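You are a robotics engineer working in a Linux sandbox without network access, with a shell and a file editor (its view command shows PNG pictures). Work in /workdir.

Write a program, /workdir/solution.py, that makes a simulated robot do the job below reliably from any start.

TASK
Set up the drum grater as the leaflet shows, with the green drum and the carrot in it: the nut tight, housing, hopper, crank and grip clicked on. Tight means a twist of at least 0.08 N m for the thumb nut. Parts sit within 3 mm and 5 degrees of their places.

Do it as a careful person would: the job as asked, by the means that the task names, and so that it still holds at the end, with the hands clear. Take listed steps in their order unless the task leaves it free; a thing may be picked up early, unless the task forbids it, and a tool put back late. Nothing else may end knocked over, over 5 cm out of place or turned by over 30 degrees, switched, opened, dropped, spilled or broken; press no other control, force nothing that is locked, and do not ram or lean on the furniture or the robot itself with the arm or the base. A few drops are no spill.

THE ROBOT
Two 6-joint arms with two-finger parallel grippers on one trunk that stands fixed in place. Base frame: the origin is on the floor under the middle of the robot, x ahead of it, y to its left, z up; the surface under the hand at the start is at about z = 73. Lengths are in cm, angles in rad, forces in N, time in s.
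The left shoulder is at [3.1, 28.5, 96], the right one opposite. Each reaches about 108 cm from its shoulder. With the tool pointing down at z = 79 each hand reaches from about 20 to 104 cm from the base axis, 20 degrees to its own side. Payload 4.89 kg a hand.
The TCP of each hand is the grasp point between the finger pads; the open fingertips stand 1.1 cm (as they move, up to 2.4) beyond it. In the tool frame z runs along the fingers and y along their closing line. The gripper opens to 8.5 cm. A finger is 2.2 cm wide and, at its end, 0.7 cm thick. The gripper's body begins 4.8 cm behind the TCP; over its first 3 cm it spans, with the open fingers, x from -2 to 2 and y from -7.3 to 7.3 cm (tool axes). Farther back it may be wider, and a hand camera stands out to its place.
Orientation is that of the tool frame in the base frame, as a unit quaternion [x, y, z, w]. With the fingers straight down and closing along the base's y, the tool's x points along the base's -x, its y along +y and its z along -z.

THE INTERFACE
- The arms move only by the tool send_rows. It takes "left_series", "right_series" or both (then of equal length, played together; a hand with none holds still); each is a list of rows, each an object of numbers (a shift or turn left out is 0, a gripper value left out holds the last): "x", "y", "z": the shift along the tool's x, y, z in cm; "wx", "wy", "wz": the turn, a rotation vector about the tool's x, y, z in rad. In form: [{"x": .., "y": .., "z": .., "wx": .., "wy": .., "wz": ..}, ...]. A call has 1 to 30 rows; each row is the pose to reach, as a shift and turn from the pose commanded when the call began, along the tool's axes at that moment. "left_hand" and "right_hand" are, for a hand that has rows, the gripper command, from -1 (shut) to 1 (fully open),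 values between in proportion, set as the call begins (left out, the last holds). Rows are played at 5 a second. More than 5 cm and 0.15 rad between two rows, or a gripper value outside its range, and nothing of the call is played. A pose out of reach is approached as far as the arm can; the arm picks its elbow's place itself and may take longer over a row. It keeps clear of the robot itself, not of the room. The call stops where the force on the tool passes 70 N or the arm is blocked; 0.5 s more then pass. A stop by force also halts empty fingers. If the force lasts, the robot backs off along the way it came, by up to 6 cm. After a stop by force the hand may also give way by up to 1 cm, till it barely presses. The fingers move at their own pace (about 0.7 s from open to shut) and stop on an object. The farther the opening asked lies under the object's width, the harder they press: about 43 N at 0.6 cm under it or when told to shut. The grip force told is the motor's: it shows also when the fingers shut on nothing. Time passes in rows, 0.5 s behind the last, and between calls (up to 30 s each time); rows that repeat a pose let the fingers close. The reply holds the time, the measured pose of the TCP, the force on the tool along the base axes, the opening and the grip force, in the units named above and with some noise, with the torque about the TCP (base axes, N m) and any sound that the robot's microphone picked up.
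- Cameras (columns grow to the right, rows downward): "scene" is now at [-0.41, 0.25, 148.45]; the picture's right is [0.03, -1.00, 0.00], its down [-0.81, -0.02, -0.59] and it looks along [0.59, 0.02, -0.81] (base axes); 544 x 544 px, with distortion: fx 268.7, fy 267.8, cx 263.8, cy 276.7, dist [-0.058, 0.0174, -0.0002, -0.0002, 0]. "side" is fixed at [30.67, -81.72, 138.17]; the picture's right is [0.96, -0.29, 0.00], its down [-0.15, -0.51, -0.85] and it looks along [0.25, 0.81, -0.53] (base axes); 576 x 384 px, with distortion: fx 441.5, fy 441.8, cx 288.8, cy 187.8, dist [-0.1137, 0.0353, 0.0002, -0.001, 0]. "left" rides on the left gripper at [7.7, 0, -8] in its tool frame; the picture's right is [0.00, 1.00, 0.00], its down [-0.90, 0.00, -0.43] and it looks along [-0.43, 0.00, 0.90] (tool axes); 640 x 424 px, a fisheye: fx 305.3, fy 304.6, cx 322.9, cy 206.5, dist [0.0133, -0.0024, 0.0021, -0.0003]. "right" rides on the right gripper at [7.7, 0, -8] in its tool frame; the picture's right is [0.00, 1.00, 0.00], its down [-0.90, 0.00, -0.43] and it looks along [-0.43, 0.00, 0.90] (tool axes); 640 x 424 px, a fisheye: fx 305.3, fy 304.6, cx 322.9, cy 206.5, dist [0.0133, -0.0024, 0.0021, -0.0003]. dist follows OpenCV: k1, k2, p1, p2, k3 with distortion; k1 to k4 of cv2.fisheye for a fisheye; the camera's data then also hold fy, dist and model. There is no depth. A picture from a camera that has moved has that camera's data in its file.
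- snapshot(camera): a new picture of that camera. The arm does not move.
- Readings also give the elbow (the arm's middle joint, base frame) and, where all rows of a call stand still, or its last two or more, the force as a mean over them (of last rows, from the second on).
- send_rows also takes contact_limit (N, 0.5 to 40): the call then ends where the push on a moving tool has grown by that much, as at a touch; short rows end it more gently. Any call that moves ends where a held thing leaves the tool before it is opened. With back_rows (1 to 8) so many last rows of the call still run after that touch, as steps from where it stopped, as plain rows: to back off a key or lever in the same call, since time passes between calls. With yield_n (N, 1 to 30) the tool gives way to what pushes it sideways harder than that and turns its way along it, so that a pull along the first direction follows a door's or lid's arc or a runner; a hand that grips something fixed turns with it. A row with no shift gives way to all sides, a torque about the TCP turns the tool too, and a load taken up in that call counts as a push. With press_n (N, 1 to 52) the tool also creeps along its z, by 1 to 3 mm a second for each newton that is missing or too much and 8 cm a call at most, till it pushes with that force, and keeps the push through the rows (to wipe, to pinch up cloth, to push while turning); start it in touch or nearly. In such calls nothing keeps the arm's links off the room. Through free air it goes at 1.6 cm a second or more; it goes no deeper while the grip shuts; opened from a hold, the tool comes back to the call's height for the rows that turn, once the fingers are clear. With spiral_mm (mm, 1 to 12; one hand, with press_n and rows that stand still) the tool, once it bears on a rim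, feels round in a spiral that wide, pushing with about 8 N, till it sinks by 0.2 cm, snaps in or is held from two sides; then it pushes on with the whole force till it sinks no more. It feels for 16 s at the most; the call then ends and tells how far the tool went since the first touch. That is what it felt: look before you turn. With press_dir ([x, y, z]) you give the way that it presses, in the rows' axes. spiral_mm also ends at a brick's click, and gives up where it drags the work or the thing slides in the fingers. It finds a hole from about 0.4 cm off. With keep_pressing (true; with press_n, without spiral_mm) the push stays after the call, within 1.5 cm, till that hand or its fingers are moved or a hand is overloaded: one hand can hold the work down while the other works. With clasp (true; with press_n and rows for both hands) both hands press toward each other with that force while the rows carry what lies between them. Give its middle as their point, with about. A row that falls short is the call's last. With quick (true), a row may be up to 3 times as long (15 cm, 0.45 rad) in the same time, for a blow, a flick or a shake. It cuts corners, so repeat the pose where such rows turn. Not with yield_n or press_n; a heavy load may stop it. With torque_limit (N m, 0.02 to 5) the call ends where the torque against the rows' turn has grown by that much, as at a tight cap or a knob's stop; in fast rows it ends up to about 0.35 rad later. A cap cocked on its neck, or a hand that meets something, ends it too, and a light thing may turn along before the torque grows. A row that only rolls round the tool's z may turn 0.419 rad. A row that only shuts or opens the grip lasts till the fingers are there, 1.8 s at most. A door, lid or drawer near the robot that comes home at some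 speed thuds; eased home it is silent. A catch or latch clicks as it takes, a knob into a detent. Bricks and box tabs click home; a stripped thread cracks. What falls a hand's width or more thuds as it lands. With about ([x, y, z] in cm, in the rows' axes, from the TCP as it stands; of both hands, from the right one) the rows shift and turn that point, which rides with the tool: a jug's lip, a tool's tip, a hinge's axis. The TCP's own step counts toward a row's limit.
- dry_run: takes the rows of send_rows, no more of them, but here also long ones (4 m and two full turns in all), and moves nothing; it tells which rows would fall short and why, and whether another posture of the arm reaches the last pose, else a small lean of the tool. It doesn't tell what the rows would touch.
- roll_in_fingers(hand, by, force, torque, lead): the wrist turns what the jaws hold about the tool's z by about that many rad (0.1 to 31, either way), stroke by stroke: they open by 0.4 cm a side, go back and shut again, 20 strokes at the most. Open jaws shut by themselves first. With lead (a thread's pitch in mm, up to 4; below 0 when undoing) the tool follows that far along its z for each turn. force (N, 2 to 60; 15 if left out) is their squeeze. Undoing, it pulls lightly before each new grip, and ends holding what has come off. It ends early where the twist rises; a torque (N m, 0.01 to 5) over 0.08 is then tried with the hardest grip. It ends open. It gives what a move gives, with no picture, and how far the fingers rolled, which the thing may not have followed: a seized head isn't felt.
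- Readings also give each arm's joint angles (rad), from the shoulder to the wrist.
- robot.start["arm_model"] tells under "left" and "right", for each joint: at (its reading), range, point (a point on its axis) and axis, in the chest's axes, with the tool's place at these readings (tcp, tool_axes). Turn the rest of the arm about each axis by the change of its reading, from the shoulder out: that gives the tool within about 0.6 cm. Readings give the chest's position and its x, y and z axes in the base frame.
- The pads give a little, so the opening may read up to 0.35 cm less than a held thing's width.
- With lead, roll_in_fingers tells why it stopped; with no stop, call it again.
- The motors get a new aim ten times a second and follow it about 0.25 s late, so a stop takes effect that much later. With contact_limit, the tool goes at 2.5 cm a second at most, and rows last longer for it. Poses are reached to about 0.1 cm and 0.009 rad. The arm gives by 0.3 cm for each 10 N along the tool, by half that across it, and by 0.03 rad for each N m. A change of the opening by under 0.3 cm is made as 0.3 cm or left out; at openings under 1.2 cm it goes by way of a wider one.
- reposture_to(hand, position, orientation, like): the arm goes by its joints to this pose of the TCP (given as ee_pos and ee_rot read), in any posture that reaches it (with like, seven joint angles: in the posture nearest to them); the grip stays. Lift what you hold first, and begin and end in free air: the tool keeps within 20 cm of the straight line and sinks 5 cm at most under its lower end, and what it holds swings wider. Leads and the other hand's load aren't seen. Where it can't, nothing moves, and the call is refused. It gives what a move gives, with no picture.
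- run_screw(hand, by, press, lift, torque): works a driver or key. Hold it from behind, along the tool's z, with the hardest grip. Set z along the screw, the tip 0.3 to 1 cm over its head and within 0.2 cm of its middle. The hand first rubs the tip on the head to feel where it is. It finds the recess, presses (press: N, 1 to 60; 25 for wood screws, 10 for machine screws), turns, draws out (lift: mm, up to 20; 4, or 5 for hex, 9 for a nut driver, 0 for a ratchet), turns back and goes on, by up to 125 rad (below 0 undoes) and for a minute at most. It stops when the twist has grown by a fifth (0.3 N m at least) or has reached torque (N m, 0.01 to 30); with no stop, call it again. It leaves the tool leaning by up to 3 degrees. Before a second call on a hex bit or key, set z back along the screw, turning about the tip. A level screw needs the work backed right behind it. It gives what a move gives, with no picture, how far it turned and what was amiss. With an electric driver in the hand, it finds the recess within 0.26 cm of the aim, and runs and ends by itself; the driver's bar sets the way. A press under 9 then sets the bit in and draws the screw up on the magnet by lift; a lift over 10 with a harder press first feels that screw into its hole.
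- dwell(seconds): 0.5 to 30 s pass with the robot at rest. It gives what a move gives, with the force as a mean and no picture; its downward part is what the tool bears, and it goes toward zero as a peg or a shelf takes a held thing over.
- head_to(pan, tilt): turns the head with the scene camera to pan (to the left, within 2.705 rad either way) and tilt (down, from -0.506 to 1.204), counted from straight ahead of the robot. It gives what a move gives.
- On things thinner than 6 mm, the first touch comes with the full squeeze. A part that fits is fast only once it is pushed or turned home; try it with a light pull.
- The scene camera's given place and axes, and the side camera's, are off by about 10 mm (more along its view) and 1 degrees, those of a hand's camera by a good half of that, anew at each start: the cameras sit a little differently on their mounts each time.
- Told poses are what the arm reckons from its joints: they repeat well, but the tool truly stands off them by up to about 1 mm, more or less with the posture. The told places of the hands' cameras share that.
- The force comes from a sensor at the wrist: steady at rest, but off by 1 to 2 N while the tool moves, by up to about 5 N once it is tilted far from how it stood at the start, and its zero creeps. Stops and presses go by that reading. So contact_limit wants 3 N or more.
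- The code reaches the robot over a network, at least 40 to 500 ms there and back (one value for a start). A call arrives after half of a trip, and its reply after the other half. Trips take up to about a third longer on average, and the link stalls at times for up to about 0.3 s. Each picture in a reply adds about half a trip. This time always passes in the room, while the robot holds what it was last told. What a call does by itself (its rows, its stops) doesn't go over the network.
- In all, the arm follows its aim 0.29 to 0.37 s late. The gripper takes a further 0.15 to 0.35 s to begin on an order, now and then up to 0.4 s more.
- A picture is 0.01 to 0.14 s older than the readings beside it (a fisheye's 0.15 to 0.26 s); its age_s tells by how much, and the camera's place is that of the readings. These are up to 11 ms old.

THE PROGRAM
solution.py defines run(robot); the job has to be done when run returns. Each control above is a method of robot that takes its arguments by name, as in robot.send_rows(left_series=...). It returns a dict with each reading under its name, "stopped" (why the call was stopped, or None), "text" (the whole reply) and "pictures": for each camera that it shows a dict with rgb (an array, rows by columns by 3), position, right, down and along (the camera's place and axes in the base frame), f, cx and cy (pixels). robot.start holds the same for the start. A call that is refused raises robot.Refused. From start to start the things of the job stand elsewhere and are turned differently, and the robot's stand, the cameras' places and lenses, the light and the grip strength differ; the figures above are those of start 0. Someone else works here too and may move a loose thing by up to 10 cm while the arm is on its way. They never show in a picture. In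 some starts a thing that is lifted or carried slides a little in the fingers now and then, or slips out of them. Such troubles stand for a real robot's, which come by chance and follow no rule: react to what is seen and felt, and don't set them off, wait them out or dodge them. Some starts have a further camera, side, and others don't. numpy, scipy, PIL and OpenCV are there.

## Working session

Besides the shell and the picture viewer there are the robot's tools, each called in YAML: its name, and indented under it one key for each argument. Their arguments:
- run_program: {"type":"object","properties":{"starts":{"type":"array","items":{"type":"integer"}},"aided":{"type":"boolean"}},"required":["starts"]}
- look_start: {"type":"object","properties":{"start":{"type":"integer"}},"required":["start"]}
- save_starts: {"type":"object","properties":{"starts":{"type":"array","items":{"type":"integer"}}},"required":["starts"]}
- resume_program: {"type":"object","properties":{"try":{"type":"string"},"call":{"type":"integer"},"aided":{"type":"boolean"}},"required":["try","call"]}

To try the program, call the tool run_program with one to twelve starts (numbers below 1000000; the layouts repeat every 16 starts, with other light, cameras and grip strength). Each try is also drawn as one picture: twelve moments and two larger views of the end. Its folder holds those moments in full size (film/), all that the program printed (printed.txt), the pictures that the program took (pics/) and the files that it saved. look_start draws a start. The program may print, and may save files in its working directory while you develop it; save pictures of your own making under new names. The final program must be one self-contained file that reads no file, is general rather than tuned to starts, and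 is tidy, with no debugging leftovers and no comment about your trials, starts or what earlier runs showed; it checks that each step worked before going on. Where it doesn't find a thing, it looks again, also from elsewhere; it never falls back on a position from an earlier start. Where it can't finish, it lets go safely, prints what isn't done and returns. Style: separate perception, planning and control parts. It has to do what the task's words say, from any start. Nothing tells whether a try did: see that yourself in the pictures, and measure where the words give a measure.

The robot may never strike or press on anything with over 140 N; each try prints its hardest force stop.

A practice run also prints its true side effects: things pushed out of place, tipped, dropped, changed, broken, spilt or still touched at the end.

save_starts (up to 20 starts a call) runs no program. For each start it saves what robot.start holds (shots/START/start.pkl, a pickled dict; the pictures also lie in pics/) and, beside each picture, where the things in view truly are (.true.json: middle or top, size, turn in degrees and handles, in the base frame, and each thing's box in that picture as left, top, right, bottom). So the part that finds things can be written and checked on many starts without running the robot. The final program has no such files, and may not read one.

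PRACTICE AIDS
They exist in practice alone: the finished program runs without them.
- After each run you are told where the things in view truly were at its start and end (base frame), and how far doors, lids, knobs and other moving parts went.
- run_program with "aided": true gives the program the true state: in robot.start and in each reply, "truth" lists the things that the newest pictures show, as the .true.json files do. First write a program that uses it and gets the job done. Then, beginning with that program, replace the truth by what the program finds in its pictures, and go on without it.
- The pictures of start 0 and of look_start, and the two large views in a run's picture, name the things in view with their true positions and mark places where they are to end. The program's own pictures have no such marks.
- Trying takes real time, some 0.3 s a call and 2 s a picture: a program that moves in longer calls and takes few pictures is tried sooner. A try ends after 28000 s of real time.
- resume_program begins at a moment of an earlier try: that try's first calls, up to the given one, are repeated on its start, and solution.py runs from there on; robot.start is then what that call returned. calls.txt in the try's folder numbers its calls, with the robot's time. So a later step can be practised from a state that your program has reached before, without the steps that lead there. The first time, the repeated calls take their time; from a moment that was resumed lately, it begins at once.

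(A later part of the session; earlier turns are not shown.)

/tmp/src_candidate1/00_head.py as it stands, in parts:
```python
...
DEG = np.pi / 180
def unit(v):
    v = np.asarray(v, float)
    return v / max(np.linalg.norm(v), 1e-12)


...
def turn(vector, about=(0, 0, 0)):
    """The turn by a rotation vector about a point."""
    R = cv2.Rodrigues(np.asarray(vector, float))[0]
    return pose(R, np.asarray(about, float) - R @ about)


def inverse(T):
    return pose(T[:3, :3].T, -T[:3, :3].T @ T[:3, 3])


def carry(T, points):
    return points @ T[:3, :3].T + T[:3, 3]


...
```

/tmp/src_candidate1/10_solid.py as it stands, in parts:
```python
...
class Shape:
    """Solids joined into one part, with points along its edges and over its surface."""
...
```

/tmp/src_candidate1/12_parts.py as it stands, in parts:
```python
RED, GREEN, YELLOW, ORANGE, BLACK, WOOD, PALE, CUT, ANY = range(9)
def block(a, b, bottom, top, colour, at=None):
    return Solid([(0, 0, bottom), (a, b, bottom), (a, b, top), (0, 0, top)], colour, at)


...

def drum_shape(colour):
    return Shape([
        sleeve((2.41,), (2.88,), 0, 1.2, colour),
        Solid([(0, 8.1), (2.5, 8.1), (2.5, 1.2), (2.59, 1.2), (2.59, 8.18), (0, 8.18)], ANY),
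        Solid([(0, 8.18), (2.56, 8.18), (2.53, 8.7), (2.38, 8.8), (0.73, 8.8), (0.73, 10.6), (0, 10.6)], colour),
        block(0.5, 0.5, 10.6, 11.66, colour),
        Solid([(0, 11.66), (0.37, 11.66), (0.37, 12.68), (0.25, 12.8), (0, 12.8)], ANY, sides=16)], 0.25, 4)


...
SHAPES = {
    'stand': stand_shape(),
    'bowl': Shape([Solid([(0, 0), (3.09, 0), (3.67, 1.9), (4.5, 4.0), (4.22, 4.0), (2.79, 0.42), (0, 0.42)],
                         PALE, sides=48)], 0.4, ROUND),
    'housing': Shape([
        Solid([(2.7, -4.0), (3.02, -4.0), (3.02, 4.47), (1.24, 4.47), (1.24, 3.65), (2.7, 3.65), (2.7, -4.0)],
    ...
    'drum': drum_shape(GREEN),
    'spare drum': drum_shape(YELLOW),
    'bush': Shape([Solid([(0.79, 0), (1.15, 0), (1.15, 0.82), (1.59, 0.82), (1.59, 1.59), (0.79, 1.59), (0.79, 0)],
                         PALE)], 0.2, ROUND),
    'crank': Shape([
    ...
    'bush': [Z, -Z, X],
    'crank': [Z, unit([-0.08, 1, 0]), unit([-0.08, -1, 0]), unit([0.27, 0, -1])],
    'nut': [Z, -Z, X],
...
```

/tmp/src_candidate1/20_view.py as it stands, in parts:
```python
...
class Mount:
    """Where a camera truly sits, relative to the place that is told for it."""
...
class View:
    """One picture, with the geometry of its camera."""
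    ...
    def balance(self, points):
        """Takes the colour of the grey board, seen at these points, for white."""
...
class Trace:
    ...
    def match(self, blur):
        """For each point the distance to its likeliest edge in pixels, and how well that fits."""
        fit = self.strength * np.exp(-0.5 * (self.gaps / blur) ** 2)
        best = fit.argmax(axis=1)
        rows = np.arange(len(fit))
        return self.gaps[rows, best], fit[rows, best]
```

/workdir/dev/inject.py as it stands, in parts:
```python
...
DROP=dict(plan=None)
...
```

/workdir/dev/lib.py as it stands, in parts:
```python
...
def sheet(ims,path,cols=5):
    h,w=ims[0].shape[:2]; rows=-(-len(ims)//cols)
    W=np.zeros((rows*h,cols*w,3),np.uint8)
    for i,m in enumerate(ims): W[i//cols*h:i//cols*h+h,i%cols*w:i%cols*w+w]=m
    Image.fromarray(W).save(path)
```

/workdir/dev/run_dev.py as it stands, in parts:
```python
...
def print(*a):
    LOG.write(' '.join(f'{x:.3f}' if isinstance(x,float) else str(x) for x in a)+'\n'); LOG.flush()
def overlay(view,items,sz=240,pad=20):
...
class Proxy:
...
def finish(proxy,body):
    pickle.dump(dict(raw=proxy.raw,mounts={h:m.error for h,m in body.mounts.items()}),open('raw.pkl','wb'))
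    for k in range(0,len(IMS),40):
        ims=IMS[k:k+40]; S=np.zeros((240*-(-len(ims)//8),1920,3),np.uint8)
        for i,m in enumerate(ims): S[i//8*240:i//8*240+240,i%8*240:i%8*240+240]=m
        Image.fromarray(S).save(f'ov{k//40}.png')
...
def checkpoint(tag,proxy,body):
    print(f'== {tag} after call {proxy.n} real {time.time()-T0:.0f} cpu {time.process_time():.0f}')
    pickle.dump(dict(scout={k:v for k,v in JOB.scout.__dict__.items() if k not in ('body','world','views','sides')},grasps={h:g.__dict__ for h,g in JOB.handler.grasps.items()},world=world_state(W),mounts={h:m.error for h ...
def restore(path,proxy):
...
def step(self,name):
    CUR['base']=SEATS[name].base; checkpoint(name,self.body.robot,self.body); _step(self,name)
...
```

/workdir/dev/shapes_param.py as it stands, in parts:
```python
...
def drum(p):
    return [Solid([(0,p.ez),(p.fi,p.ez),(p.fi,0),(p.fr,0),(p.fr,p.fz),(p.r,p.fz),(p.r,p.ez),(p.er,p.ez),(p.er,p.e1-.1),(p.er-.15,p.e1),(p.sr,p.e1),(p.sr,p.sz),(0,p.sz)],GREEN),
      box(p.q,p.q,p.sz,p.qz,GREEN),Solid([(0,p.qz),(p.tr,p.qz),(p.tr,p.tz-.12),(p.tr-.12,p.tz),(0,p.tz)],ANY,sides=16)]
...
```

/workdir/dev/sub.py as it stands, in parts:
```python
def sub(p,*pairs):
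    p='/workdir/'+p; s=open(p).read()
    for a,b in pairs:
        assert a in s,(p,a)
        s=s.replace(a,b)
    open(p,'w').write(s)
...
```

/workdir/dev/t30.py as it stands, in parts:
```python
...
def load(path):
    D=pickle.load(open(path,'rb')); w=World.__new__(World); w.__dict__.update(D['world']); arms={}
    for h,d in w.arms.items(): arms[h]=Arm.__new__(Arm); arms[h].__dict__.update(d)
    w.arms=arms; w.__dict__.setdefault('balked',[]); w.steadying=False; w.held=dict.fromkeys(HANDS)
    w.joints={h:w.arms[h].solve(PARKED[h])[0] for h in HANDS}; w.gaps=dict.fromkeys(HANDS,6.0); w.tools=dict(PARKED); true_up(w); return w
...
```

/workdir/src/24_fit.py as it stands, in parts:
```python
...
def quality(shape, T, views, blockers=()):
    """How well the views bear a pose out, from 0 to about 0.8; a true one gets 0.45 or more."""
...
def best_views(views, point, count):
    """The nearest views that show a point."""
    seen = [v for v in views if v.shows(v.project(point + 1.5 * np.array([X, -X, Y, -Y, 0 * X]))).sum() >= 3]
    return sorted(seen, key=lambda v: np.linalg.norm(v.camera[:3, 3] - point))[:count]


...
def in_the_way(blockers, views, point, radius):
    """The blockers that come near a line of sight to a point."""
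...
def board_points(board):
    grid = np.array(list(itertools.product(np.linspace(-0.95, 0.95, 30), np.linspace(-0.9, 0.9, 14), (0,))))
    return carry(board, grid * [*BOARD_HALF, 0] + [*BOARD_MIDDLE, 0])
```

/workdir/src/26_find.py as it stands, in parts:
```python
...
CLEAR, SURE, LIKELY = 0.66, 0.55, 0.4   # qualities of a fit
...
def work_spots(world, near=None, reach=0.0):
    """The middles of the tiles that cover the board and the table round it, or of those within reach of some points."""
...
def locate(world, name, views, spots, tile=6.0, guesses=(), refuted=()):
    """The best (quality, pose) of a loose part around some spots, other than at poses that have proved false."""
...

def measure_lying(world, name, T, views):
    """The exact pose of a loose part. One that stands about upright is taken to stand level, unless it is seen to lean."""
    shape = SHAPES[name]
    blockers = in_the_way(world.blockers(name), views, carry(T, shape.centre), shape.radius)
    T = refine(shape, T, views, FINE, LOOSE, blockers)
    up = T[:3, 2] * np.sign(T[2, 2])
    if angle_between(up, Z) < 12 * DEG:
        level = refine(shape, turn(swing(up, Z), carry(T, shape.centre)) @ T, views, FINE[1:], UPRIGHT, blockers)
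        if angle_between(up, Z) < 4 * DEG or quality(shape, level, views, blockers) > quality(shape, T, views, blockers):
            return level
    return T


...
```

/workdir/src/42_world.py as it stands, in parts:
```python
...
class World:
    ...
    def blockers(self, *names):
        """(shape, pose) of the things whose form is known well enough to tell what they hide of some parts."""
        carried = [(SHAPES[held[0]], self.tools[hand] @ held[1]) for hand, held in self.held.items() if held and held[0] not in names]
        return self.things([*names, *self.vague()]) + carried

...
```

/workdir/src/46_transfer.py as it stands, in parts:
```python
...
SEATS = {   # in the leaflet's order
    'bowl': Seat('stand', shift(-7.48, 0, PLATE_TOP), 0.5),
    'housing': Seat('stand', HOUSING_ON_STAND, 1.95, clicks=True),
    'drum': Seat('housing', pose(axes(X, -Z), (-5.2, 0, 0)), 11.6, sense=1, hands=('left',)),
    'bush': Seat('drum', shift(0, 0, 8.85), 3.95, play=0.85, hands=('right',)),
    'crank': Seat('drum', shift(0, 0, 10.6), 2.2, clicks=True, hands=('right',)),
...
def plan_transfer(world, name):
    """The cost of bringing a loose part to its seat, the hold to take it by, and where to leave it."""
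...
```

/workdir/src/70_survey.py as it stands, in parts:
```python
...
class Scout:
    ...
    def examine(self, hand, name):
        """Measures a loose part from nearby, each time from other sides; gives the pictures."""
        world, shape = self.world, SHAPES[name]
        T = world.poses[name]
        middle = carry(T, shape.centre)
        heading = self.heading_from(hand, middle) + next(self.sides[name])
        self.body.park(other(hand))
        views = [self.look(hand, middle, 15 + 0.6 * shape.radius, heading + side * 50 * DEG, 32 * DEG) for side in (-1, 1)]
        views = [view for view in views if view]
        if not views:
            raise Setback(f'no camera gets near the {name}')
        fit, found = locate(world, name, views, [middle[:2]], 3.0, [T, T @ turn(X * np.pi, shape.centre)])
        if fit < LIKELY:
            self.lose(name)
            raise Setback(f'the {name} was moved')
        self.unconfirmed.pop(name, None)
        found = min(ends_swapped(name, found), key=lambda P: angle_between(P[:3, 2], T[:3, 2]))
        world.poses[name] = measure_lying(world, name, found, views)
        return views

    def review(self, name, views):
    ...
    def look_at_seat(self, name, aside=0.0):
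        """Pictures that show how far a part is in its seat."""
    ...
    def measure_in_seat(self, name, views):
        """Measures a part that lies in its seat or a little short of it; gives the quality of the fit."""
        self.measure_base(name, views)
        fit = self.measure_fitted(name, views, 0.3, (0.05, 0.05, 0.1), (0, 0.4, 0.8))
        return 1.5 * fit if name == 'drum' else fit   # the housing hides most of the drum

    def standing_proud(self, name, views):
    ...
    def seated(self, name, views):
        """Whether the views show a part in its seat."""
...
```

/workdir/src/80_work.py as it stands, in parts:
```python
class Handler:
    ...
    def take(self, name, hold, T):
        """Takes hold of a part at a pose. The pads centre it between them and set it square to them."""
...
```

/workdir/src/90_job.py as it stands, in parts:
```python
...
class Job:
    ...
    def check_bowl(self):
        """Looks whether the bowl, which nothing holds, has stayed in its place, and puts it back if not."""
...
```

```bash
cd /workdir; cat > dev/t40.py <<'EOF'
# drum roll: quality of the square alone against roll
exec(open('/workdir/dev/t30.py').read().split("def drop")[0])
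import re
def views_of(run,nums):
    D=pickle.load(open(run+'/raw.pkl','rb')); M={}
    for h,e in D['mounts'].items(): M[h]=Mount(); M[h].error=e
    return [View(p,M[c],g) for n,c,p,g in D['raw'] if n in nums]
SQ=Shape([block(0.5,0.5,10.6,11.66,GREEN)],0.12,4)
if __name__=='__main__':
  ims=[]
  for run in sys.argv[1:]:
    L=open(run+'/log.txt').read().split('\n'); pics=[]
    w=load(run+'/ck_drum.pkl')
    for l in L:
        m=re.match(r'\s+#(\d+) pic',l)
        if m: pics.append(int(m[1]))
        m=re.match(r' examine drum.*at \[(.*)\]',l)
        if m:
            at=carry(w.board,np.array(m[1].split(),float)); vs=views_of(run,pics[-2:])
            for v in vs: v.balance(board_points(w.board))
            fit,T=locate(w,'drum',vs,[at[:2]],14.0,[w.poses['drum']])
            T=measure_lying(w,'drum',T,vs)
            t=time.time()
            bl=[(SHAPES['drum'],T)]
            rolls=np.arange(0,90,7.5)
            q=[quality(SQ,T@turn(Z*a*DEG),vs,[(SHAPES['drum'],T@turn(Z*a*DEG))]) for a in rolls]
            q2=[quality(SHAPES['drum'],T@turn(Z*a*DEG),vs) for a in rolls]
            print(run[-11:],pics[-2:],'fit %.2f'%fit,'roll',round(np.degrees(np.arctan2(T[2,1],T[2,0]))%90),np.round(q,2),round(time.time()-t,2)); print(' '*38,np.round(q2,2),flush=True)
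            B=T@turn(Z*rolls[np.argmax(q)]*DEG)
            ims+=[overlay(v,[(SQ,B)],190,14) for v in vs]
  sheet(ims,'/tmp/m.png',10)
EOF
export OPENBLAS_NUM_THREADS=1; ls -d runs/05[0-9]_* | head -80 | while read r; do [ -f $r/raw.pkl ] && echo -n "$r "; done; echo; timeout 300 python3 dev/t40.py runs/059_start67 runs/059_start65 runs/059_start66 runs/059_start71 runs/059_start74 runs/059_start75
```

```text
runs/050_start47 runs/051_start47 runs/053_start59 runs/053_start60 runs/055_start59 runs/056_start59 runs/059_start65 runs/059_start66 runs/059_start67 runs/059_start71 runs/059_start74 runs/059_start75 
059_start67 [103, 105] fit 0.72 roll 45 [0.43 0.48 0.47 0.48 0.49 0.59 0.66 0.59 0.39 0.27 0.23 0.28] 0.08
                                       [0.72 0.71 0.72 0.73 0.71 0.73 0.74 0.72 0.71 0.71 0.7  0.71]
059_start67 [146, 148] fit 0.71 roll 38 [0.55 0.47 0.43 0.42 0.42 0.47 0.43 0.36 0.26 0.25 0.38 0.51] 0.08
                                       [0.71 0.7  0.69 0.7  0.7  0.7  0.7  0.7  0.68 0.69 0.7  0.7 ]
059_start65 [136, 138] fit 0.71 roll 1 [0.58 0.51 0.33 0.21 0.18 0.26 0.36 0.45 0.41 0.42 0.43 0.5 ] 0.08
                                       [0.71 0.7  0.69 0.68 0.68 0.68 0.69 0.69 0.69 0.7  0.69 0.7 ]
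059_start65 [170, 172] fit 0.67 roll 15 [0.68 0.67 0.53 0.38 0.23 0.18 0.21 0.32 0.43 0.53 0.58 0.61] 0.08
                                       [0.67 0.68 0.66 0.65 0.64 0.64 0.64 0.65 0.66 0.66 0.67 0.67]
059_start66 [143, 145] fit 0.71 roll 2 [0.65 0.57 0.39 0.25 0.26 0.31 0.43 0.51 0.52 0.51 0.53 0.59] 0.08
                                       [0.72 0.71 0.69 0.69 0.69 0.68 0.7  0.7  0.69 0.71 0.7  0.7 ]
059_start71 [109, 111] fit 0.70 roll 88 [0.71 0.6  0.46 0.36 0.34 0.39 0.46 0.48 0.48 0.5  0.54 0.64] 0.08
                                       [0.7  0.69 0.69 0.67 0.67 0.68 0.67 0.68 0.69 0.68 0.69 0.71]
059_start71 [138, 140] fit 0.71 roll 10 [0.67 0.6  0.46 0.3  0.21 0.25 0.29 0.38 0.47 0.55 0.56 0.62] 0.08
                                       [0.71 0.71 0.7  0.69 0.68 0.68 0.69 0.69 0.7  0.7  0.71 0.71]
059_start74 [122, 124] fit 0.71 roll 85 [0.65 0.47 0.3  0.27 0.29 0.38 0.49 0.49 0.46 0.48 0.54 0.65] 0.09
                                       [0.71 0.7  0.68 0.69 0.69 0.69 0.7  0.7  0.69 0.7  0.7  0.71]
059_start74 [145, 147] fit 0.59 roll 1 [0.6  0.53 0.35 0.29 0.33 0.38 0.42 0.41 0.42 0.42 0.43 0.49] 0.09
                                       [0.7  0.69 0.67 0.68 0.68 0.67 0.68 0.68 0.67 0.68 0.68 0.68]
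059_start75 [108, 110] fit 0.68 roll 3 [0.62 0.61 0.44 0.29 0.32 0.4  0.43 0.44 0.44 0.42 0.45 0.51] 0.08
                                       [0.68 0.68 0.67 0.66 0.66 0.66 0.66 0.67 0.66 0.66 0.67 0.67]
```

View /tmp/m.png

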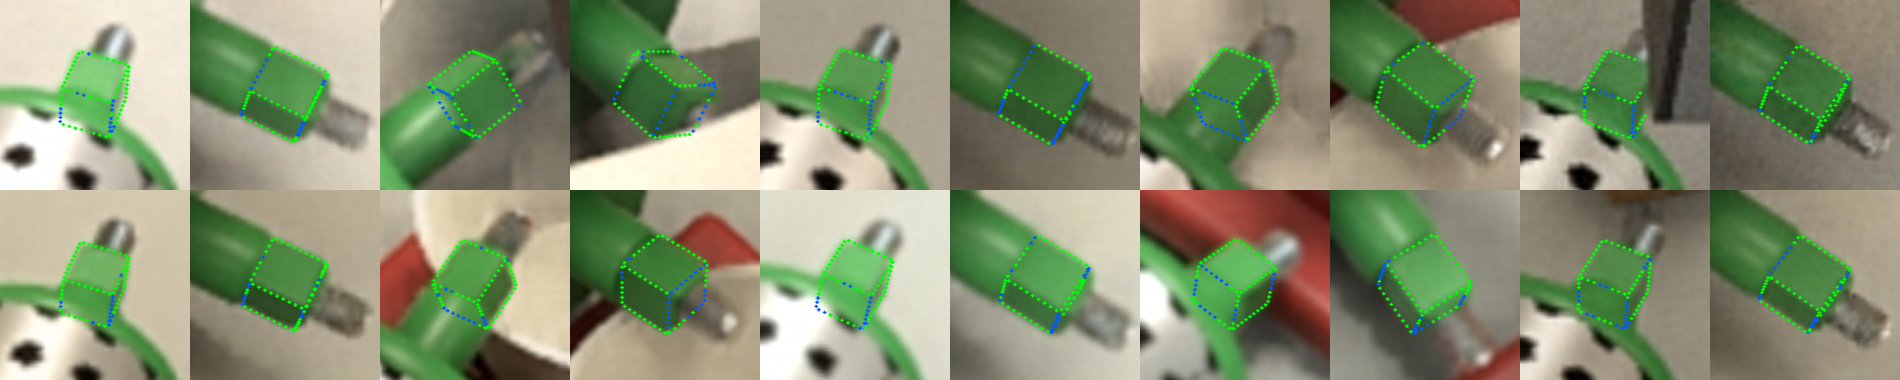

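```bash
cd /workdir; cat > dev/t41.py <<'EOF'
exec(open('/workdir/dev/t40.py').read().split("if __name__")[0])
ims=[]
for run in sys.argv[1:]:
    L=open(run+'/log.txt').read().split('\n'); pics=[]
    if not os.path.exists(run+'/ck_bush.pkl'): continue
    w=load(run+'/ck_bush.pkl')
    for l in L:
        m=re.match(r'\s+#(\d+) pic',l)
        if m: pics.append(int(m[1]))
        if l.startswith('== bush'):
            vs=views_of(run,pics[-2:])
            for v in vs: v.balance(board_points(w.board))
            T=pickle.load(open(run+'/ck_bush.pkl','rb'))['world']['poses']['drum']
            rolls=np.arange(0,90,7.5)
            q=[quality(SQ,T@turn(Z*a*DEG),vs,[(SHAPES['drum'],T@turn(Z*a*DEG))]+w.blockers('drum')) for a in rolls]
            print(run[-11:],pics[-2:],'roll',round(np.degrees(np.arctan2(T[2,1],T[2,0]))%90),np.round(q,2))
            B=T@turn(Z*rolls[np.argmax(q)]*DEG)
            ims+=[overlay(v,[(SQ,B)],190,14) for v in vs]
sheet(ims,'/tmp/m2.png',10)
EOF
export OPENBLAS_NUM_THREADS=1; timeout 300 python3 dev/t41.py runs/059_start* runs/053_start59 runs/053_start60 runs/050_start47 runs/02[6-9]_start*
```

```text
059_start65 [192, 194] roll 88 [0.54 0.61 0.57 0.48 0.44 0.41 0.35 0.31 0.35 0.42 0.47 0.5 ]
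059_start66 [166, 168] roll 90 [0.68 0.6  0.46 0.39 0.39 0.4  0.37 0.36 0.37 0.44 0.53 0.61]
059_start67 [168, 170] roll 0 [0.38 0.39 0.36 0.34 0.42 0.54 0.66 0.59 0.57 0.51 0.44 0.4 ]
059_start71 [160, 162] roll 1 [0.69 0.6  0.49 0.43 0.44 0.48 0.51 0.48 0.39 0.44 0.56 0.65]
059_start74 [167, 169] roll 1 [0.71 0.6  0.5  0.45 0.43 0.41 0.37 0.34 0.35 0.44 0.56 0.64]
059_start75 [132, 134] roll 89 [0.73 0.66 0.52 0.47 0.44 0.44 0.39 0.35 0.37 0.46 0.57 0.64]
053_start59 [144, 146] roll 0 [0.66 0.56 0.46 0.42 0.37 0.33 0.29 0.3  0.33 0.42 0.53 0.6 ]
053_start60 [143, 145] roll 89 [0.64 0.56 0.45 0.41 0.36 0.35 0.31 0.3  0.32 0.39 0.47 0.56]
026_start20 [134, 136] roll 2 [0.72 0.57 0.46 0.41 0.43 0.44 0.42 0.4  0.43 0.51 0.6  0.67]
026_start25 [130, 132] roll 90 [0.65 0.57 0.49 0.46 0.4  0.35 0.3  0.28 0.31 0.41 0.51 0.58]
026_start33 [134, 136] roll 90 [0.7  0.62 0.51 0.45 0.43 0.45 0.45 0.42 0.44 0.51 0.58 0.64]
026_start34 [130, 132] roll 1 [0.71 0.6  0.49 0.46 0.43 0.46 0.43 0.37 0.34 0.43 0.54 0.64]
27_start101 [141, 143] roll 90 [0.62 0.55 0.46 0.42 0.37 0.33 0.28 0.28 0.28 0.37 0.47 0.55]
027_start36 [134, 136] roll 0 [0.68 0.6  0.48 0.46 0.47 0.44 0.41 0.37 0.39 0.48 0.56 0.62]
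027_start39 [130, 132] roll 90 [0.7  0.61 0.5  0.48 0.44 0.41 0.38 0.36 0.36 0.46 0.55 0.62]
027_start40 [132, 134] roll 90 [0.55 0.46 0.35 0.31 0.29 0.31 0.27 0.27 0.27 0.32 0.4  0.47]
28_start117 [133, 135] roll 90 [0.61 0.53 0.43 0.4  0.41 0.38 0.32 0.29 0.34 0.43 0.51 0.58]
028_start41 [133, 135] roll 0 [0.67 0.58 0.47 0.41 0.4  0.41 0.38 0.35 0.37 0.45 0.54 0.6 ]
028_start42 [134, 136] roll 1 [0.61 0.52 0.41 0.36 0.35 0.34 0.32 0.3  0.31 0.4  0.49 0.55]
028_start43 [136, 138] roll 89 [0.64 0.59 0.46 0.43 0.4  0.38 0.32 0.32 0.35 0.45 0.53 0.58]
029_start44 [136, 138] roll 90 [0.71 0.65 0.52 0.45 0.42 0.45 0.44 0.38 0.39 0.46 0.54 0.62]
029_start45 [132, 134] roll 89 [0.67 0.58 0.47 0.45 0.41 0.38 0.34 0.32 0.32 0.41 0.52 0.59]
029_start46 [143, 145] roll 89 [0.71 0.64 0.53 0.46 0.43 0.42 0.39 0.36 0.4  0.49 0.58 0.64]
029_start47 [135, 137] roll 89 [0.66 0.61 0.5  0.46 0.43 0.42 0.36 0.35 0.38 0.47 0.54 0.58]
029_start48 [130, 132] roll 0 [0.74 0.63 0.51 0.44 0.39 0.37 0.37 0.35 0.39 0.48 0.59 0.67]
029_start49 [148, 150] roll 90 [0.68 0.6  0.48 0.42 0.38 0.34 0.32 0.32 0.38 0.45 0.54 0.6 ]
```

```bash
cd /workdir; export OPENBLAS_NUM_THREADS=1; cat > /tmp/e.py <<'EOF'
exec(open('/workdir/dev/sub.py').read())
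sub('src/12_parts.py',
("""def drum_shape(colour):""","""def square(colour):
    return block(0.5, 0.5, 10.6, 11.66, colour)


def drum_shape(colour):"""),
("""        block(0.5, 0.5, 10.6, 11.66, colour),
""","""        square(colour),
"""),
("""    'spare drum': drum_shape(YELLOW),
""","""    'spare drum': drum_shape(YELLOW),
    'square': Shape([square(GREEN)], 0.12, 4),
"""),
("unit([0.27, 0, -1])],","unit([0.27, 0, -1]), unit([-1, 0, -0.22])],"))
sub('src/26_find.py',
('''def measure_lying(''','''def rolled_right(world, T, views):
    """The drum's pose with its roll set by the square on its shaft, which is all that shows it."""
    blockers = in_the_way(world.blockers('drum'), views, carry(T, SHAPES['square'].centre), 1.0)
    poses = [T @ turn(Z * roll * DEG) for roll in np.arange(-45, 45, 7.5)]

    def fit(P):
        return quality(SHAPES['square'], P, views, blockers + [(SHAPES['drum'], P)])

    best = max(poses, key=fit)
    return best if fit(best) > max(LIKELY, fit(T) + 0.06) else T


def measure_lying('''))
sub('src/70_survey.py',
("""        world.poses[name] = measure_lying(world, name, found, views)
        return views
""","""        found = rolled_right(world, found, views) if name == 'drum' else found
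        world.poses[name] = measure_lying(world, name, found, views)
        return views
"""),
("""        return 1.5 * fit if name == 'drum' else fit   # the housing hides most of the drum
""","""        if name != 'drum':
            return fit
        self.world.poses[name] = rolled_right(self.world, self.world.poses[name], views)
        return 1.5 * fit   # the housing hides most of the drum
"""))
EOF
python3 /tmp/e.py; grep -n "SAFE_RESTS" src/*.py; cat /tmp/x.py; cat > /tmp/x.py <<'EOF'
MAXREC=4
def run(robot):
    global T0
    proxy=Proxy(robot); T0=time.time()
    try:
        job=restore('/workdir/runs/059_start67/ck_bush.pkl',proxy)
        job.scout.seated('drum',job.scout.look_at_seat('drum')); print('drum',W.poses['drum'][2,:3])
        for name in list(SEATS)[3:]: job.step(name)
        checkpoint('check',proxy,JOB.body); job.check_bowl(); job.finish()
        checkpoint('end',proxy,JOB.body)
    except Exception:
        print(traceback.format_exc()); _print(traceback.format_exc()[-400:])
    finally:
        finish(proxy,JOB.body); _print('real',round(time.time()-T0),'cpu',round(time.process_time()))
EOF
dev/mk.sh "" "" /tmp/x.py; grep -n "crank" runs/059_start66/log.txt | cut -c1-170 | head -40; cat runs/059_start66/printed.txt | tail -20
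```

```text
src/46_transfer.py:204:    ups = ups or RESTS[name][:SAFE_RESTS.get(name, 3)]
src/46_transfer.py:244:SAFE_RESTS = {'bowl': 1, 'housing': 4, 'drum': 1, 'bush': 2, 'crank': 1, 'nut': 2}

def run(robot):
    global T0
    proxy=Proxy(robot); T0=time.time()
    try:
        job=restore('/workdir/runs/053_start59/ck_grip.pkl',proxy); w,body=job.world,job.body; h='right'
        seat=SEATS['nut']; axis=seat.way(w)
        w.fitted.remove('nut'); T=shift(-axis*0.35)@w.poses.pop('nut'); w.steadying=True
        w.held={'left':None,'right':('nut',inverse(body.tool(h))@T)}; job.scout.gripped[h]=w.held[h][1]
        g=grasps_of('nut')[0]; job.handler.grasps[h]=g
        print('gaps',w.gaps,'askew',angle_between(body.tool(h)[:3,2],axis)/DEG, 'held',w.held[h][1].round(2))
        if MODE=='A':
            s=job.fitter.square_up(Hold(h,g,body.tool(h),4.44,T)); print('squared',s is not None)
            print('TIGHT',s.tighten(0,job.handler.has_lost))
        else:
            job.recover('nut',False); job.step('nut')
        checkpoint('end',proxy,JOB.body)
    except Exception:
        print(traceback.format_exc()); _print(traceback.format_exc()[-400:])
    finally:
        finish(proxy,JOB.body); _print('real',round(time.time()-T0),'cpu',round(time.process_time()))
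MODE='A'
53:DROP PLAN {'housing': (np.str_('close'), 0.48131443392611123), 'bush': (np.str_('close'), 0.71578902282537), 'crank': (np.str_('close'), 0.5656398848471678), 'nut': (n
376:== crank after call 260 real 636 cpu 67
381: examine crank im65 q 0.60 moved [-0.   -0.06 -0.  ] [1.9 0.7 0. ] at [22.99 -4.53  0.82]
384: confirm crank im67 q 0.85 moved [-0.04  0.02 -0.06] [-0.   0.   0.1] at [22.95 -4.51  0.76]
390: held crank im68 q 0.79 moved [-0.01  0.    0.01] [-0.  -0.2  0.2] at [22.96 -4.6   4.78]
391: picked crank right tilt 30 w 1.960 open 4.160
397: SLID crank im69 q 0.62 moved [0.09 0.03 0.02] [ 0.3 -7.2 -2.4] at [11.74  0.1  12.04]
398:crank: the crank has slid in the fingers
409: FOUND crank im70 q 0.56 moved [-15.75 -13.8   11.43] [  1.7 -39.4  -0.8] at [ -5.41 -13.76  21.68]
427: held crank im73 q 0.59 moved [ 0.28 -0.01 -0.02] [-0.2 -1.9 -2.8] at [12.33  0.1  12.15]
434: held crank im75 q 0.60 moved [-0.03  0.   -0.05] [-0.2  5.8  0. ] at [ 9.25 -0.04 12.2 ]
440: INJECTED DROP crank close [9.4 0.1 9.1]
444: advanced crank short 2.668
445: slid in crank False short 2.668
447:crank: the crank did not go into its seat
468: HUNTED crank [ 28.259 -13.902   8.988] [-0.89  -0.026 -0.456]
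473: examine crank im78 q 0.40 moved [ 0.46  2.34 -1.44] [-34.7 -42.3 156.1] at [ 27.53 -13.13   6.86]
476: confirm crank im80 q 0.57 moved [-0.    0.02  0.02] [ 0.1  1.2 -1.2] at [ 27.55 -13.09   6.91]
482:crank: the fingers missed the crank
488:crank: the crank was moved
514: HUNTED crank [-54.524  23.403   2.402] [-0.256  0.967 -0.013]
520:crank: the crank was moved
552: HUNTED crank [-59.888  22.622   1.158] [ 0.384 -0.907  0.172]
558:crank: the crank was moved
585: HUNTED crank [-55.773  16.784   4.007] [-0.251  0.452 -0.856]
591:crank: the crank was moved
       ~~~~~^^^^^^^^^^^
  File "solution.py", line 2894, in step
    self.recover(name, afresh=setbacks.count(setbacks[-1]) % 2 == 0)
    ~~~~~~~~~~~~^^^^^^^^^^^^^^^^^^^^^^^^^^^^^^^^^^^^^^^^^^^^^^^^^^^^
  File "solution.py", line 3069, in rec
    if CUR['recs'].count(name)>MAXREC: raise TimeoutError('enough')
                                       ^^^^^^^^^^^^^^^^^^^^^^^^^^^^
TimeoutError: enough

real 989 cpu 138
```

```bash
cd /workdir; export OPENBLAS_NUM_THREADS=1; cat > dev/t42.py <<'EOF'
exec(open('/workdir/dev/t40.py').read().split("if __name__")[0])
ims=[]
for run in sys.argv[1:]:
    L=open(run+'/log.txt').read().split('\n'); pics=[]; on=False
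    for l in L:
        if 'INJECTED DROP crank' in l: on=True
        m=re.match(r'== (rec\d+)',l)
        if m and on is True: w=load(f'{run}/ck_{m[1]}.pkl'); on=2; w.poses.pop('crank',None)
        m=re.match(r'\s+#(\d+) pic',l)
        if m and on==2: pics.append(int(m[1]))
        if on==2 and ('HUNTED' in l or 'not to be seen' in l): break
    print(run,pics)
    for nums in (pics[2:5],pics[5:13]):
        vs=views_of(run,nums)
        if not vs: continue
        for v in vs: v.balance(board_points(w.board))
        t=time.time(); p=carry(w.board,np.array([9.4,0,0]))
        fit,T=locate(w,'crank',vs,work_spots(w,[p],20))
        print(nums,fit,carry(inverse(w.board),T[:3,3]),T[2,:3],time.time()-t,flush=True)
        ims+=[overlay(v,[(SHAPES['crank'],T)],300,30) for v in best_views(vs,T[:3,3],3)]
        if fit>SURE:
            w.poses['crank']=T; t=time.time(); cost,take,leave=plan_transfer(w,'crank'); print('plan',cost,take and take.hand,leave,time.time()-t); break
sheet(ims,'/tmp/m.png',6)
EOF
timeout 250 python3 dev/t42.py runs/059_start66 runs/059_start74
```

```text
runs/059_start66 [312, 314, 316, 318, 320]
[316, 318, 320] 0.6415013966753449 [9.634 0.117 7.033] [-0.982  0.02  -0.189] 2.5024397373199463
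plan 0.9894824789000707 right seat 3.992295026779175
runs/059_start74 [252, 254, 256, 258, 260]
[256, 258, 260] 0.681860769070441 [ 7.606 -0.944  7.067] [-0.953  0.303 -0.025] 4.268757343292236
plan 7.167285188540409 left other hand 5.01688551902771
```

resume_program:
  try: "059_start67"
  call: 170

```text
start 67: the program ran to its end; ended at 1260 s after 419 calls; force stops 0; side effects: none; picture: runs/060_start67/film.png
truly, at the start (base frame, cm): catch bowl middle [43.8, 6.9, 76.2], turned 33.0 degrees; green grating drum middle [54.9, 24.6, 78.2], turned 113.0 degrees; white bush middle [52.1, -27.2, 75.0], turned -88.0 degrees; carrot piece middle [61.4, 10.2, 76.0], turned -144.0 degrees; wooden pusher middle [70.8, -1.7, 78.4], turned 75.0 degrees; grater housing middle [47.1, -8.0, 77.0], turned 5.0 degrees; grater crank middle [56.9, -33.1, 76.4], turned -90.0 degrees; thumb nut middle [58.6, -18.1, 75.1], turned 31.0 degrees; black crank grip middle [43.1, -23.7, 75.3], turned -158.0 degrees; grater hopper middle [76.3, -20.0, 75.6], turned 82.0 degrees; stock pot lid middle [90.4, -55.0, 94.4], turned -78.0 degrees; grater stand middle [61.4, -2.5, 78.6], turned -90.0 degrees; grey parts board middle [56.9, -2.0, 74.9], turned -90.0 degrees; yellow grating drum middle [45.4, 24.6, 78.2], turned 167.0 degrees; stock pot middle [90.4, -55.0, 82.6], turned -78.0 degrees
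truly, at the end (base frame, cm): catch bowl middle [61.4, 0.4, 77.8], turned -39.0 degrees; green grating drum middle [61.4, -7.7, 86.3], turned 179.0 degrees; white bush middle [61.4, -11.1, 86.3], turned 179.0 degrees; carrot piece middle [61.2, -6.5, 90.7], turned -145.0 degrees; wooden pusher middle [61.2, -6.6, 96.7], turned 90.0 degrees; grater housing middle [61.4, -6.8, 87.9], turned -90.0 degrees; grater crank middle [63.0, -13.3, 83.7], turned -1.0 degrees; thumb nut middle [61.4, -14.0, 86.3], turned -1.0 degrees; black crank grip middle [64.8, -14.5, 80.9], turned -1.0 degrees; grater hopper middle [61.4, -6.6, 95.3], turned 90.0 degrees; yellow grating drum middle [45.4, 24.6, 78.2], turned 171.0 degrees
real 1104 cpu 72
```

```bash
cd /workdir; grep -v "^  #\|^   swing" runs/060_start67/log.txt | cut -c1-170 | grep -v "^ stand\|^ fitted housing" | head -150
```

```text
 seated drum im0 q 0.36 moved [ 0.   -0.01 -0.05] [-0.3  0.3  0.1] at [-5.95  0.11 12.14]
 SEATED drum True [0.22 0.03 0.68]
drum [-0.701 -0.714 -0.01 ]
== bush after call 174 real 9 cpu 1
 examine bush im2 q 0.69 moved [-0.01  0.02  0.05] [-0.5  0.1  0. ] at [20.19 -9.24  0.02]
 confirm bush im4 q 0.71 moved [-0. -0. -0.] [-0. -0. -0.] at [20.19 -9.24  0.02]
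bush: the fingers missed the bush
== rec185 after call 185 real 36 cpu 5
bush: the bush was moved
== rec192 after call 192 real 54 cpu 11
 HUNTED bush [27.984 -7.731 -0.054] [-0.009 -0.146  0.989]
 examine bush im5 q 0.84 moved [-0.14 -0.05  0.07] [-1.9  8.2  0. ] at [27.73 -7.81  0.  ]
 confirm bush im7 q 0.85 moved [ 0.  0. -0.] [ 0.  0. -0.] at [27.73 -7.81  0.  ]
 held bush im8 q 0.63 moved [-0.03  0.01  0.01] [ 0.1  0.1 -0. ] at [27.7  -7.8   4.03]
 picked bush right tilt 0 w 3.180 open 5.380
 fitted drum im9 q 0.44 moved [-0.04 -0.07 -0.  ] [ 0.2 -0.2  0.1] at [-5.75 -0.03 12.17]
 held bush im10 q 0.73 moved [ 0.04  0.01 -0.07] [-0.   0.   0.2] at [12.17  0.1  12.14]
 fitted drum im11 q 0.48 moved [ 0.    0.   -0.06] [ 0.   0.3 -0.1] at [-5.63  0.07 12.17]
 held bush im12 q 0.76 moved [ 0.01  0.   -0.01] [-0.  -0.1 -0.1] at [ 9.14 -0.01 12.13]
 fitted drum im13 q 0.40 moved [ 0.    0.   -0.01] [-0.3  0.1 -0.1] at [-5.58  0.09 12.18]
 advanced bush short 0.592
 slid in bush True short 0.002
 fitted drum im14 q 0.30 moved [ 0.01 -0.03  0.01] [ 0.1 -0.4  0.1] at [-5.66  0.05 12.1 ]
 seated bush im15 q 0.78 moved [-0.04 -0.05  0.04] [0.  0.3 0.4] at [ 3.23  0.05 12.2 ]
 SEATED bush True [0.04 0.06 0.8 ]
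== crank after call 244 real 185 cpu 23
 examine crank im17 q 0.70 moved [-0.02  0.01 -0.  ] [1.8 0.9 0.2] at [22.98 -4.45  0.77]
 confirm crank im19 q 0.56 moved [ 0.01 -0.    0.01] [-0.  -0.   0.1] at [22.99 -4.46  0.78]
 fit_slid 1 views unslid 0.50 slid 0.53 by [ 0.16  0.05 -0.39] [-1.  1. -0.] gap 2.010
 held crank im20 q 0.50 moved [0.05 0.01 0.06] [-0.2 -0.4  0.1] at [23.04 -4.5   4.77]
 picked crank right tilt 0 w 1.960 open 4.160
 fit_slid 1 views unslid 0.39 slid 0.58 by [-0.3   0.02 -0.22] [-0.  2.  0.] gap 1.980
 held crank im21 q 0.58 moved [ 0.07  0.18 -0.19] [-0.4  1.8  1. ] at [12.39  0.29 12.07]
 fitted drum im22 q 0.47 moved [ 0.    0.01 -0.02] [ 1.3  0.2 -0.1] at [-5.65  0.06 12.15]
 fit_slid 1 views unslid 0.36 slid 0.65 by [-0.24  0.09 -0.29] [-1.  2. -1.] gap 1.980
 held crank im23 q 0.65 moved [ 0.05  0.14 -0.04] [ 1.2 -0.2 -0.7] at [ 9.18  0.12 12.2 ]
 fitted drum im24 q 0.44 moved [0.   0.01 0.  ] [-1.1  0.3 -0. ] at [-5.66  0.12 12.19]
 advanced crank short 0.996
 slid in crank True short 0.097
 CLICK crank False grip force 37.400 40.100
 fitted drum im25 q 0.29 moved [-0.    0.02 -0.01] [-0.   0.2  0.1] at [-5.68  0.11 12.23]
 CLICK crank True grip force 0.100 0.000
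 PRESSED HOME crank True
 fitted drum im26 q 0.23 moved [ 0.01 -0.02 -0.05] [ 0.3 -0.1 -0.3] at [-5.64  0.06 12.13]
 seated crank im27 q 0.30 moved [ 0.02 -0.09  0.04] [-0.8  0.9 -0.7] at [ 4.96  0.02 12.21]
 SEATED crank True [0.   0.07 1.5 ]
== nut after call 330 real 437 cpu 27
 examine nut im29 q 0.88 moved [-0.04  0.02  0.07] [ 0.4 -0.4 -0. ] at [11.12 -2.77  0.02]
 confirm nut im31 q 0.78 moved [0. 0. 0.] [-0. -0. -0.] at [11.12 -2.77  0.03]
 held nut im32 q 0.85 moved [-0.    0.01  0.01] [-0. -0. -0.] at [11.14 -2.71  3.98]
 picked nut right tilt 0 w 2.840 open 5.040
 fitted drum im33 q 0.21 moved [ 0.01 -0.02 -0.06] [ 0.   0.  -0.2] at [-5.65  0.05 12.14]
 held nut im34 q 0.55 moved [ 0.06  0.05 -0.06] [ 0. -0. -0.] at [12.23  0.12 12.2 ]
 fitted drum im35 q 0.30 moved [ 0.    0.01 -0.02] [ 0.2  0.1 -0.1] at [-5.64  0.08 12.16]
 fit_slid 1 views unslid 0.49 slid 0.87 by [ 0.04 -0.03 -0.31] [-0.  2.  0.] gap 2.700
 held nut im36 q 0.87 moved [ 0.24 -0.11  0.09] [0.  1.5 1.2] at [ 9.44 -0.09 12.31]
 fitted drum im37 q 0.00 moved [0. 0. 0.] [0. 0. 0.] at [-5.58  0.09 12.18]
 advanced nut short 0.903
 SCREWED True short 0.023
 fitted drum im38 q 0.00 moved [0. 0. 0.] [0. 0. 0.] at [-5.68  0.1  12.13]
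 seated nut im39 q 0.77 moved [-0.08 -0.02 -0.04] [-0.  -0.5 -1. ] at [ 6.16  0.03 12.1 ]
 SEATED nut True [0.03 0.07 1.26]
== grip after call 413 real 746 cpu 33
 examine grip im41 q 0.79 moved [ 0.02  0.01 -0.01] [ 0.3  0.1 -0.1] at [ 17.39 -19.93   1.05]
 confirm grip im43 q 0.80 moved [0.01 0.   0.  ] [-0.2 -0.1  0. ] at [ 17.4  -19.93   1.06]
 held grip im44 q 0.76 moved [-0.02 -0.02 -0.01] [-0.1 -0.   0. ] at [ 17.37 -19.97   5.13]
 picked grip right tilt 90 w 2.140 open 4.340
 held grip im45 q 0.70 moved [-0.03  0.01 -0.03] [ 0.  -0.1 -0.1] at [12.67  4.48  7.58]
 fitted drum im46 q 0.00 moved [0. 0. 0.] [0. 0. 0.] at [-5.68  0.06 12.14]
 fitted crank im46 q 0.39 moved [ 0.02 -0.02 -0.05] [-1.  -0.2 -0.1] at [ 4.92  0.1  12.15]
 held grip im47 q 0.69 moved [-0.02 -0.   -0.02] [ 0. -0. -0.] at [9.68 4.52 7.45]
 fitted drum im48 q 0.00 moved [0. 0. 0.] [0. 0. 0.] at [-5.61 -0.01 12.11]
 fitted crank im48 q 0.55 moved [ 0.04 -0.35 -0.27] [-8.   0.6 -0.1] at [ 5.06  0.04 12.12]
 advanced grip short 0.014
 slid in grip True short 0.014
 fitted drum im49 q 0.00 moved [0. 0. 0.] [0. 0. 0.] at [-5.63  0.12 12.19]
 fitted crank im49 q 0.62 moved [-0.05 -0.   -0.02] [-0.4  0.1  0.1] at [ 4.93  0.12 12.21]
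 SQUEEZED True
 fitted drum im50 q 0.00 moved [0. 0. 0.] [0. 0. 0.] at [-5.69  0.05 12.15]
 fitted crank im50 q 0.47 moved [ 0.02 -0.06 -0.03] [-1.   0.  -0.1] at [ 4.89  0.05 12.17]
 seated grip im51 q 0.75 moved [-0.15 -0.05 -0.1 ] [ 0.  -1.3  0.5] at [5.63 3.65 6.73]
 SEATED grip True [-0.01  0.12  0.93]
== hopper after call 452 real 849 cpu 36
 examine hopper im53 q 0.76 moved [ 0.01  0.22 -0.1 ] [0.1 1.3 2.8] at [12.98 14.59 -0.37]
 confirm hopper im55 q 0.73 moved [ 0.01 -0.    0.01] [-0.1 -0.1 -0. ] at [12.99 14.58 -0.37]
 held hopper im56 q 0.80 moved [-0.05  0.02  0.03] [-0.5  0.   0.1] at [12.87 14.55  3.62]
 picked hopper right tilt 30 w 5.800 open 8.000
 held hopper im57 q 0.79 moved [ 0.01 -0.01 -0.04] [ 0.2 -0.1  0. ] at [-0.49  0.05 25.33]
 held hopper im59 q 0.83 moved [0.01 0.   0.02] [-0.2  0.1 -0. ] at [-0.46  0.13 22.45]
 advanced hopper short 0.800
 slid in hopper True short 0.158
 CLICK hopper True grip force 0.000 39.600
 seated hopper im62 q 0.87 moved [-0.02  0.02  0.06] [ 0.1 -0.1  0.4] at [-0.48  0.07 19.34]
 SEATED hopper True [0.05 0.01 0.09]
== carrot after call 485 real 897 cpu 38
 examine carrot im64 q 0.72 moved [ 0.09 -0.   -0.09] [-0.4 -0.2 -0. ] at [-17.09  -0.02  -0.04]
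 confirm carrot im66 q 0.77 moved [ 0.01 -0.01  0.01] [0. 0. 0.] at [-17.08  -0.03  -0.03]
 held carrot im67 q 0.76 moved [-0.02  0.06  0.02] [0.2 0.2 0. ] at [-17.1    0.07   3.97]
 picked carrot left tilt 0 w 2.860 open 5.060
 held carrot im68 q 0.76 moved [-0.  0.  0.] [-0.  0. -0.] at [-0.45  0.22 27.87]
 held carrot im70 q 0.69 moved [ 0.01 -0.01  0.  ] [-0.1 -0.1  0. ] at [-0.51 -0.01 24.98]
 advanced carrot short 0.000
 slid in carrot True short 0.000
 seated carrot im73 q 0.83 moved [-0.04 -0.17 -0.37] [ 0.8 -0.2 -0. ] at [-0.5  -0.14 14.54]
 SEATED carrot True [-0.37  0.2   0.81]
== pusher after call 512 real 947 cpu 48
 examine pusher im75 q 0.79 moved [ 0.03  0.06 -0.1 ] [-0.7  0.2  0.5] at [-5.27  9.47  0.08]
 confirm pusher im77 q 0.68 moved [ 0.01 -0.    0.01] [-0.  0.  0.] at [-5.26  9.46  0.09]
 held pusher im78 q 0.72 moved [-0.05  0.02  0.01] [ 0.   0.2 -0.2] at [-5.27  9.47  4.1 ]
 picked pusher right tilt 0 w 2.640 open 4.840
 held pusher im79 q 0.79 moved [0.02 0.02 0.02] [ 0.  -0.1  0.1] at [-0.33  0.11 27.96]
 held pusher im81 q 0.69 moved [-0.02  0.02  0.01] [ 0.2  0.1 -0. ] at [-0.5  -0.03 24.91]
 advanced pusher short -0.108
 slid in pusher True short -0.108
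 seated pusher im84 q 0.71 moved [-0.01 -0.19 -0.03] [ 1.6 -0.  -0.7] at [-0.39  0.06 18.38]
 SEATED pusher True [-0.03  0.08  2.02]
== check after call 537 real 987 cpu 53
 seated bowl im86 q 0.25 moved [0.18 0.01 0.3 ] [ 1.7 -0.1  0. ] at [-7.25  0.12  1.96]
 SEATED bowl False [0.33 0.2  1.69]
== bowl after call 542 real 995 cpu 53
 advanced bowl short 0.535
      ['the left tool went since the first touch: [0.1, -0.01, -0.03]']
 slid in bowl False short 0.489
bowl: the bowl did not go into its seat
== rec553 after call 553 real 1036 cpu 54
bowl: stopped in row 8 (left hand): the held thing left the tool; the commanded pose is now the measured one
== rec555 after call 555 real 1057 cpu 65
 HUNTED bowl [-22.135   3.961   0.096] [ 0.001 -0.     1.   ]
 examine bowl im88 q 0.71 moved [ 0.01  0.01 -0.08] [-0.  0.  0.] at [-22.12   3.97   0.01]
 confirm bowl im90 q 0.81 moved [-0.   -0.01  0.02] [ 0. -0. -0.] at [-22.13   3.96   0.03]
 fit_slid 1 views unslid 0.52 slid 0.76 by [0.13 0.15 0.13] [ 1. -0.  0.] gap 0.420
 held bowl im91 q 0.76 moved [-0.14 -0.14 -0.08] [-0.  -0.9 -0. ] at [-22.25   3.83   3.95]
 picked bowl left tilt 15 w 0.400 open 2.600
 fit_slid 1 views unslid 0.32 slid 0.61 by [0.14 0.17 0.17] [1. 0. 1.] gap 0.420
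 held bowl im92 q 0.71 moved [-0.03 -0.04 -0.05] [-0.4  0.3 -0. ] at [-7.44  0.02  4.1 ]
 fit_slid 1 views unslid 0.32 slid 0.57 by [0.16 0.16 0.13] [0. 0. 0.] gap 0.420
 held bowl im94 q 0.65 moved [-0.01  0.    0.03] [ 0.2  0.2 -0. ] at [-7.52  0.02  4.15]
 advanced bowl short 0.118
 slid in bowl True short 0.118
 seated bowl im97 q 0.74 moved [ 0.09  0.04 -0.14] [ 0.8 -0.   0. ] at [-7.36  0.07  1.61]
 SEATED bowl True [-0.02  0.04  0.54]
== end after call 589 real 1101 cpu 69
```

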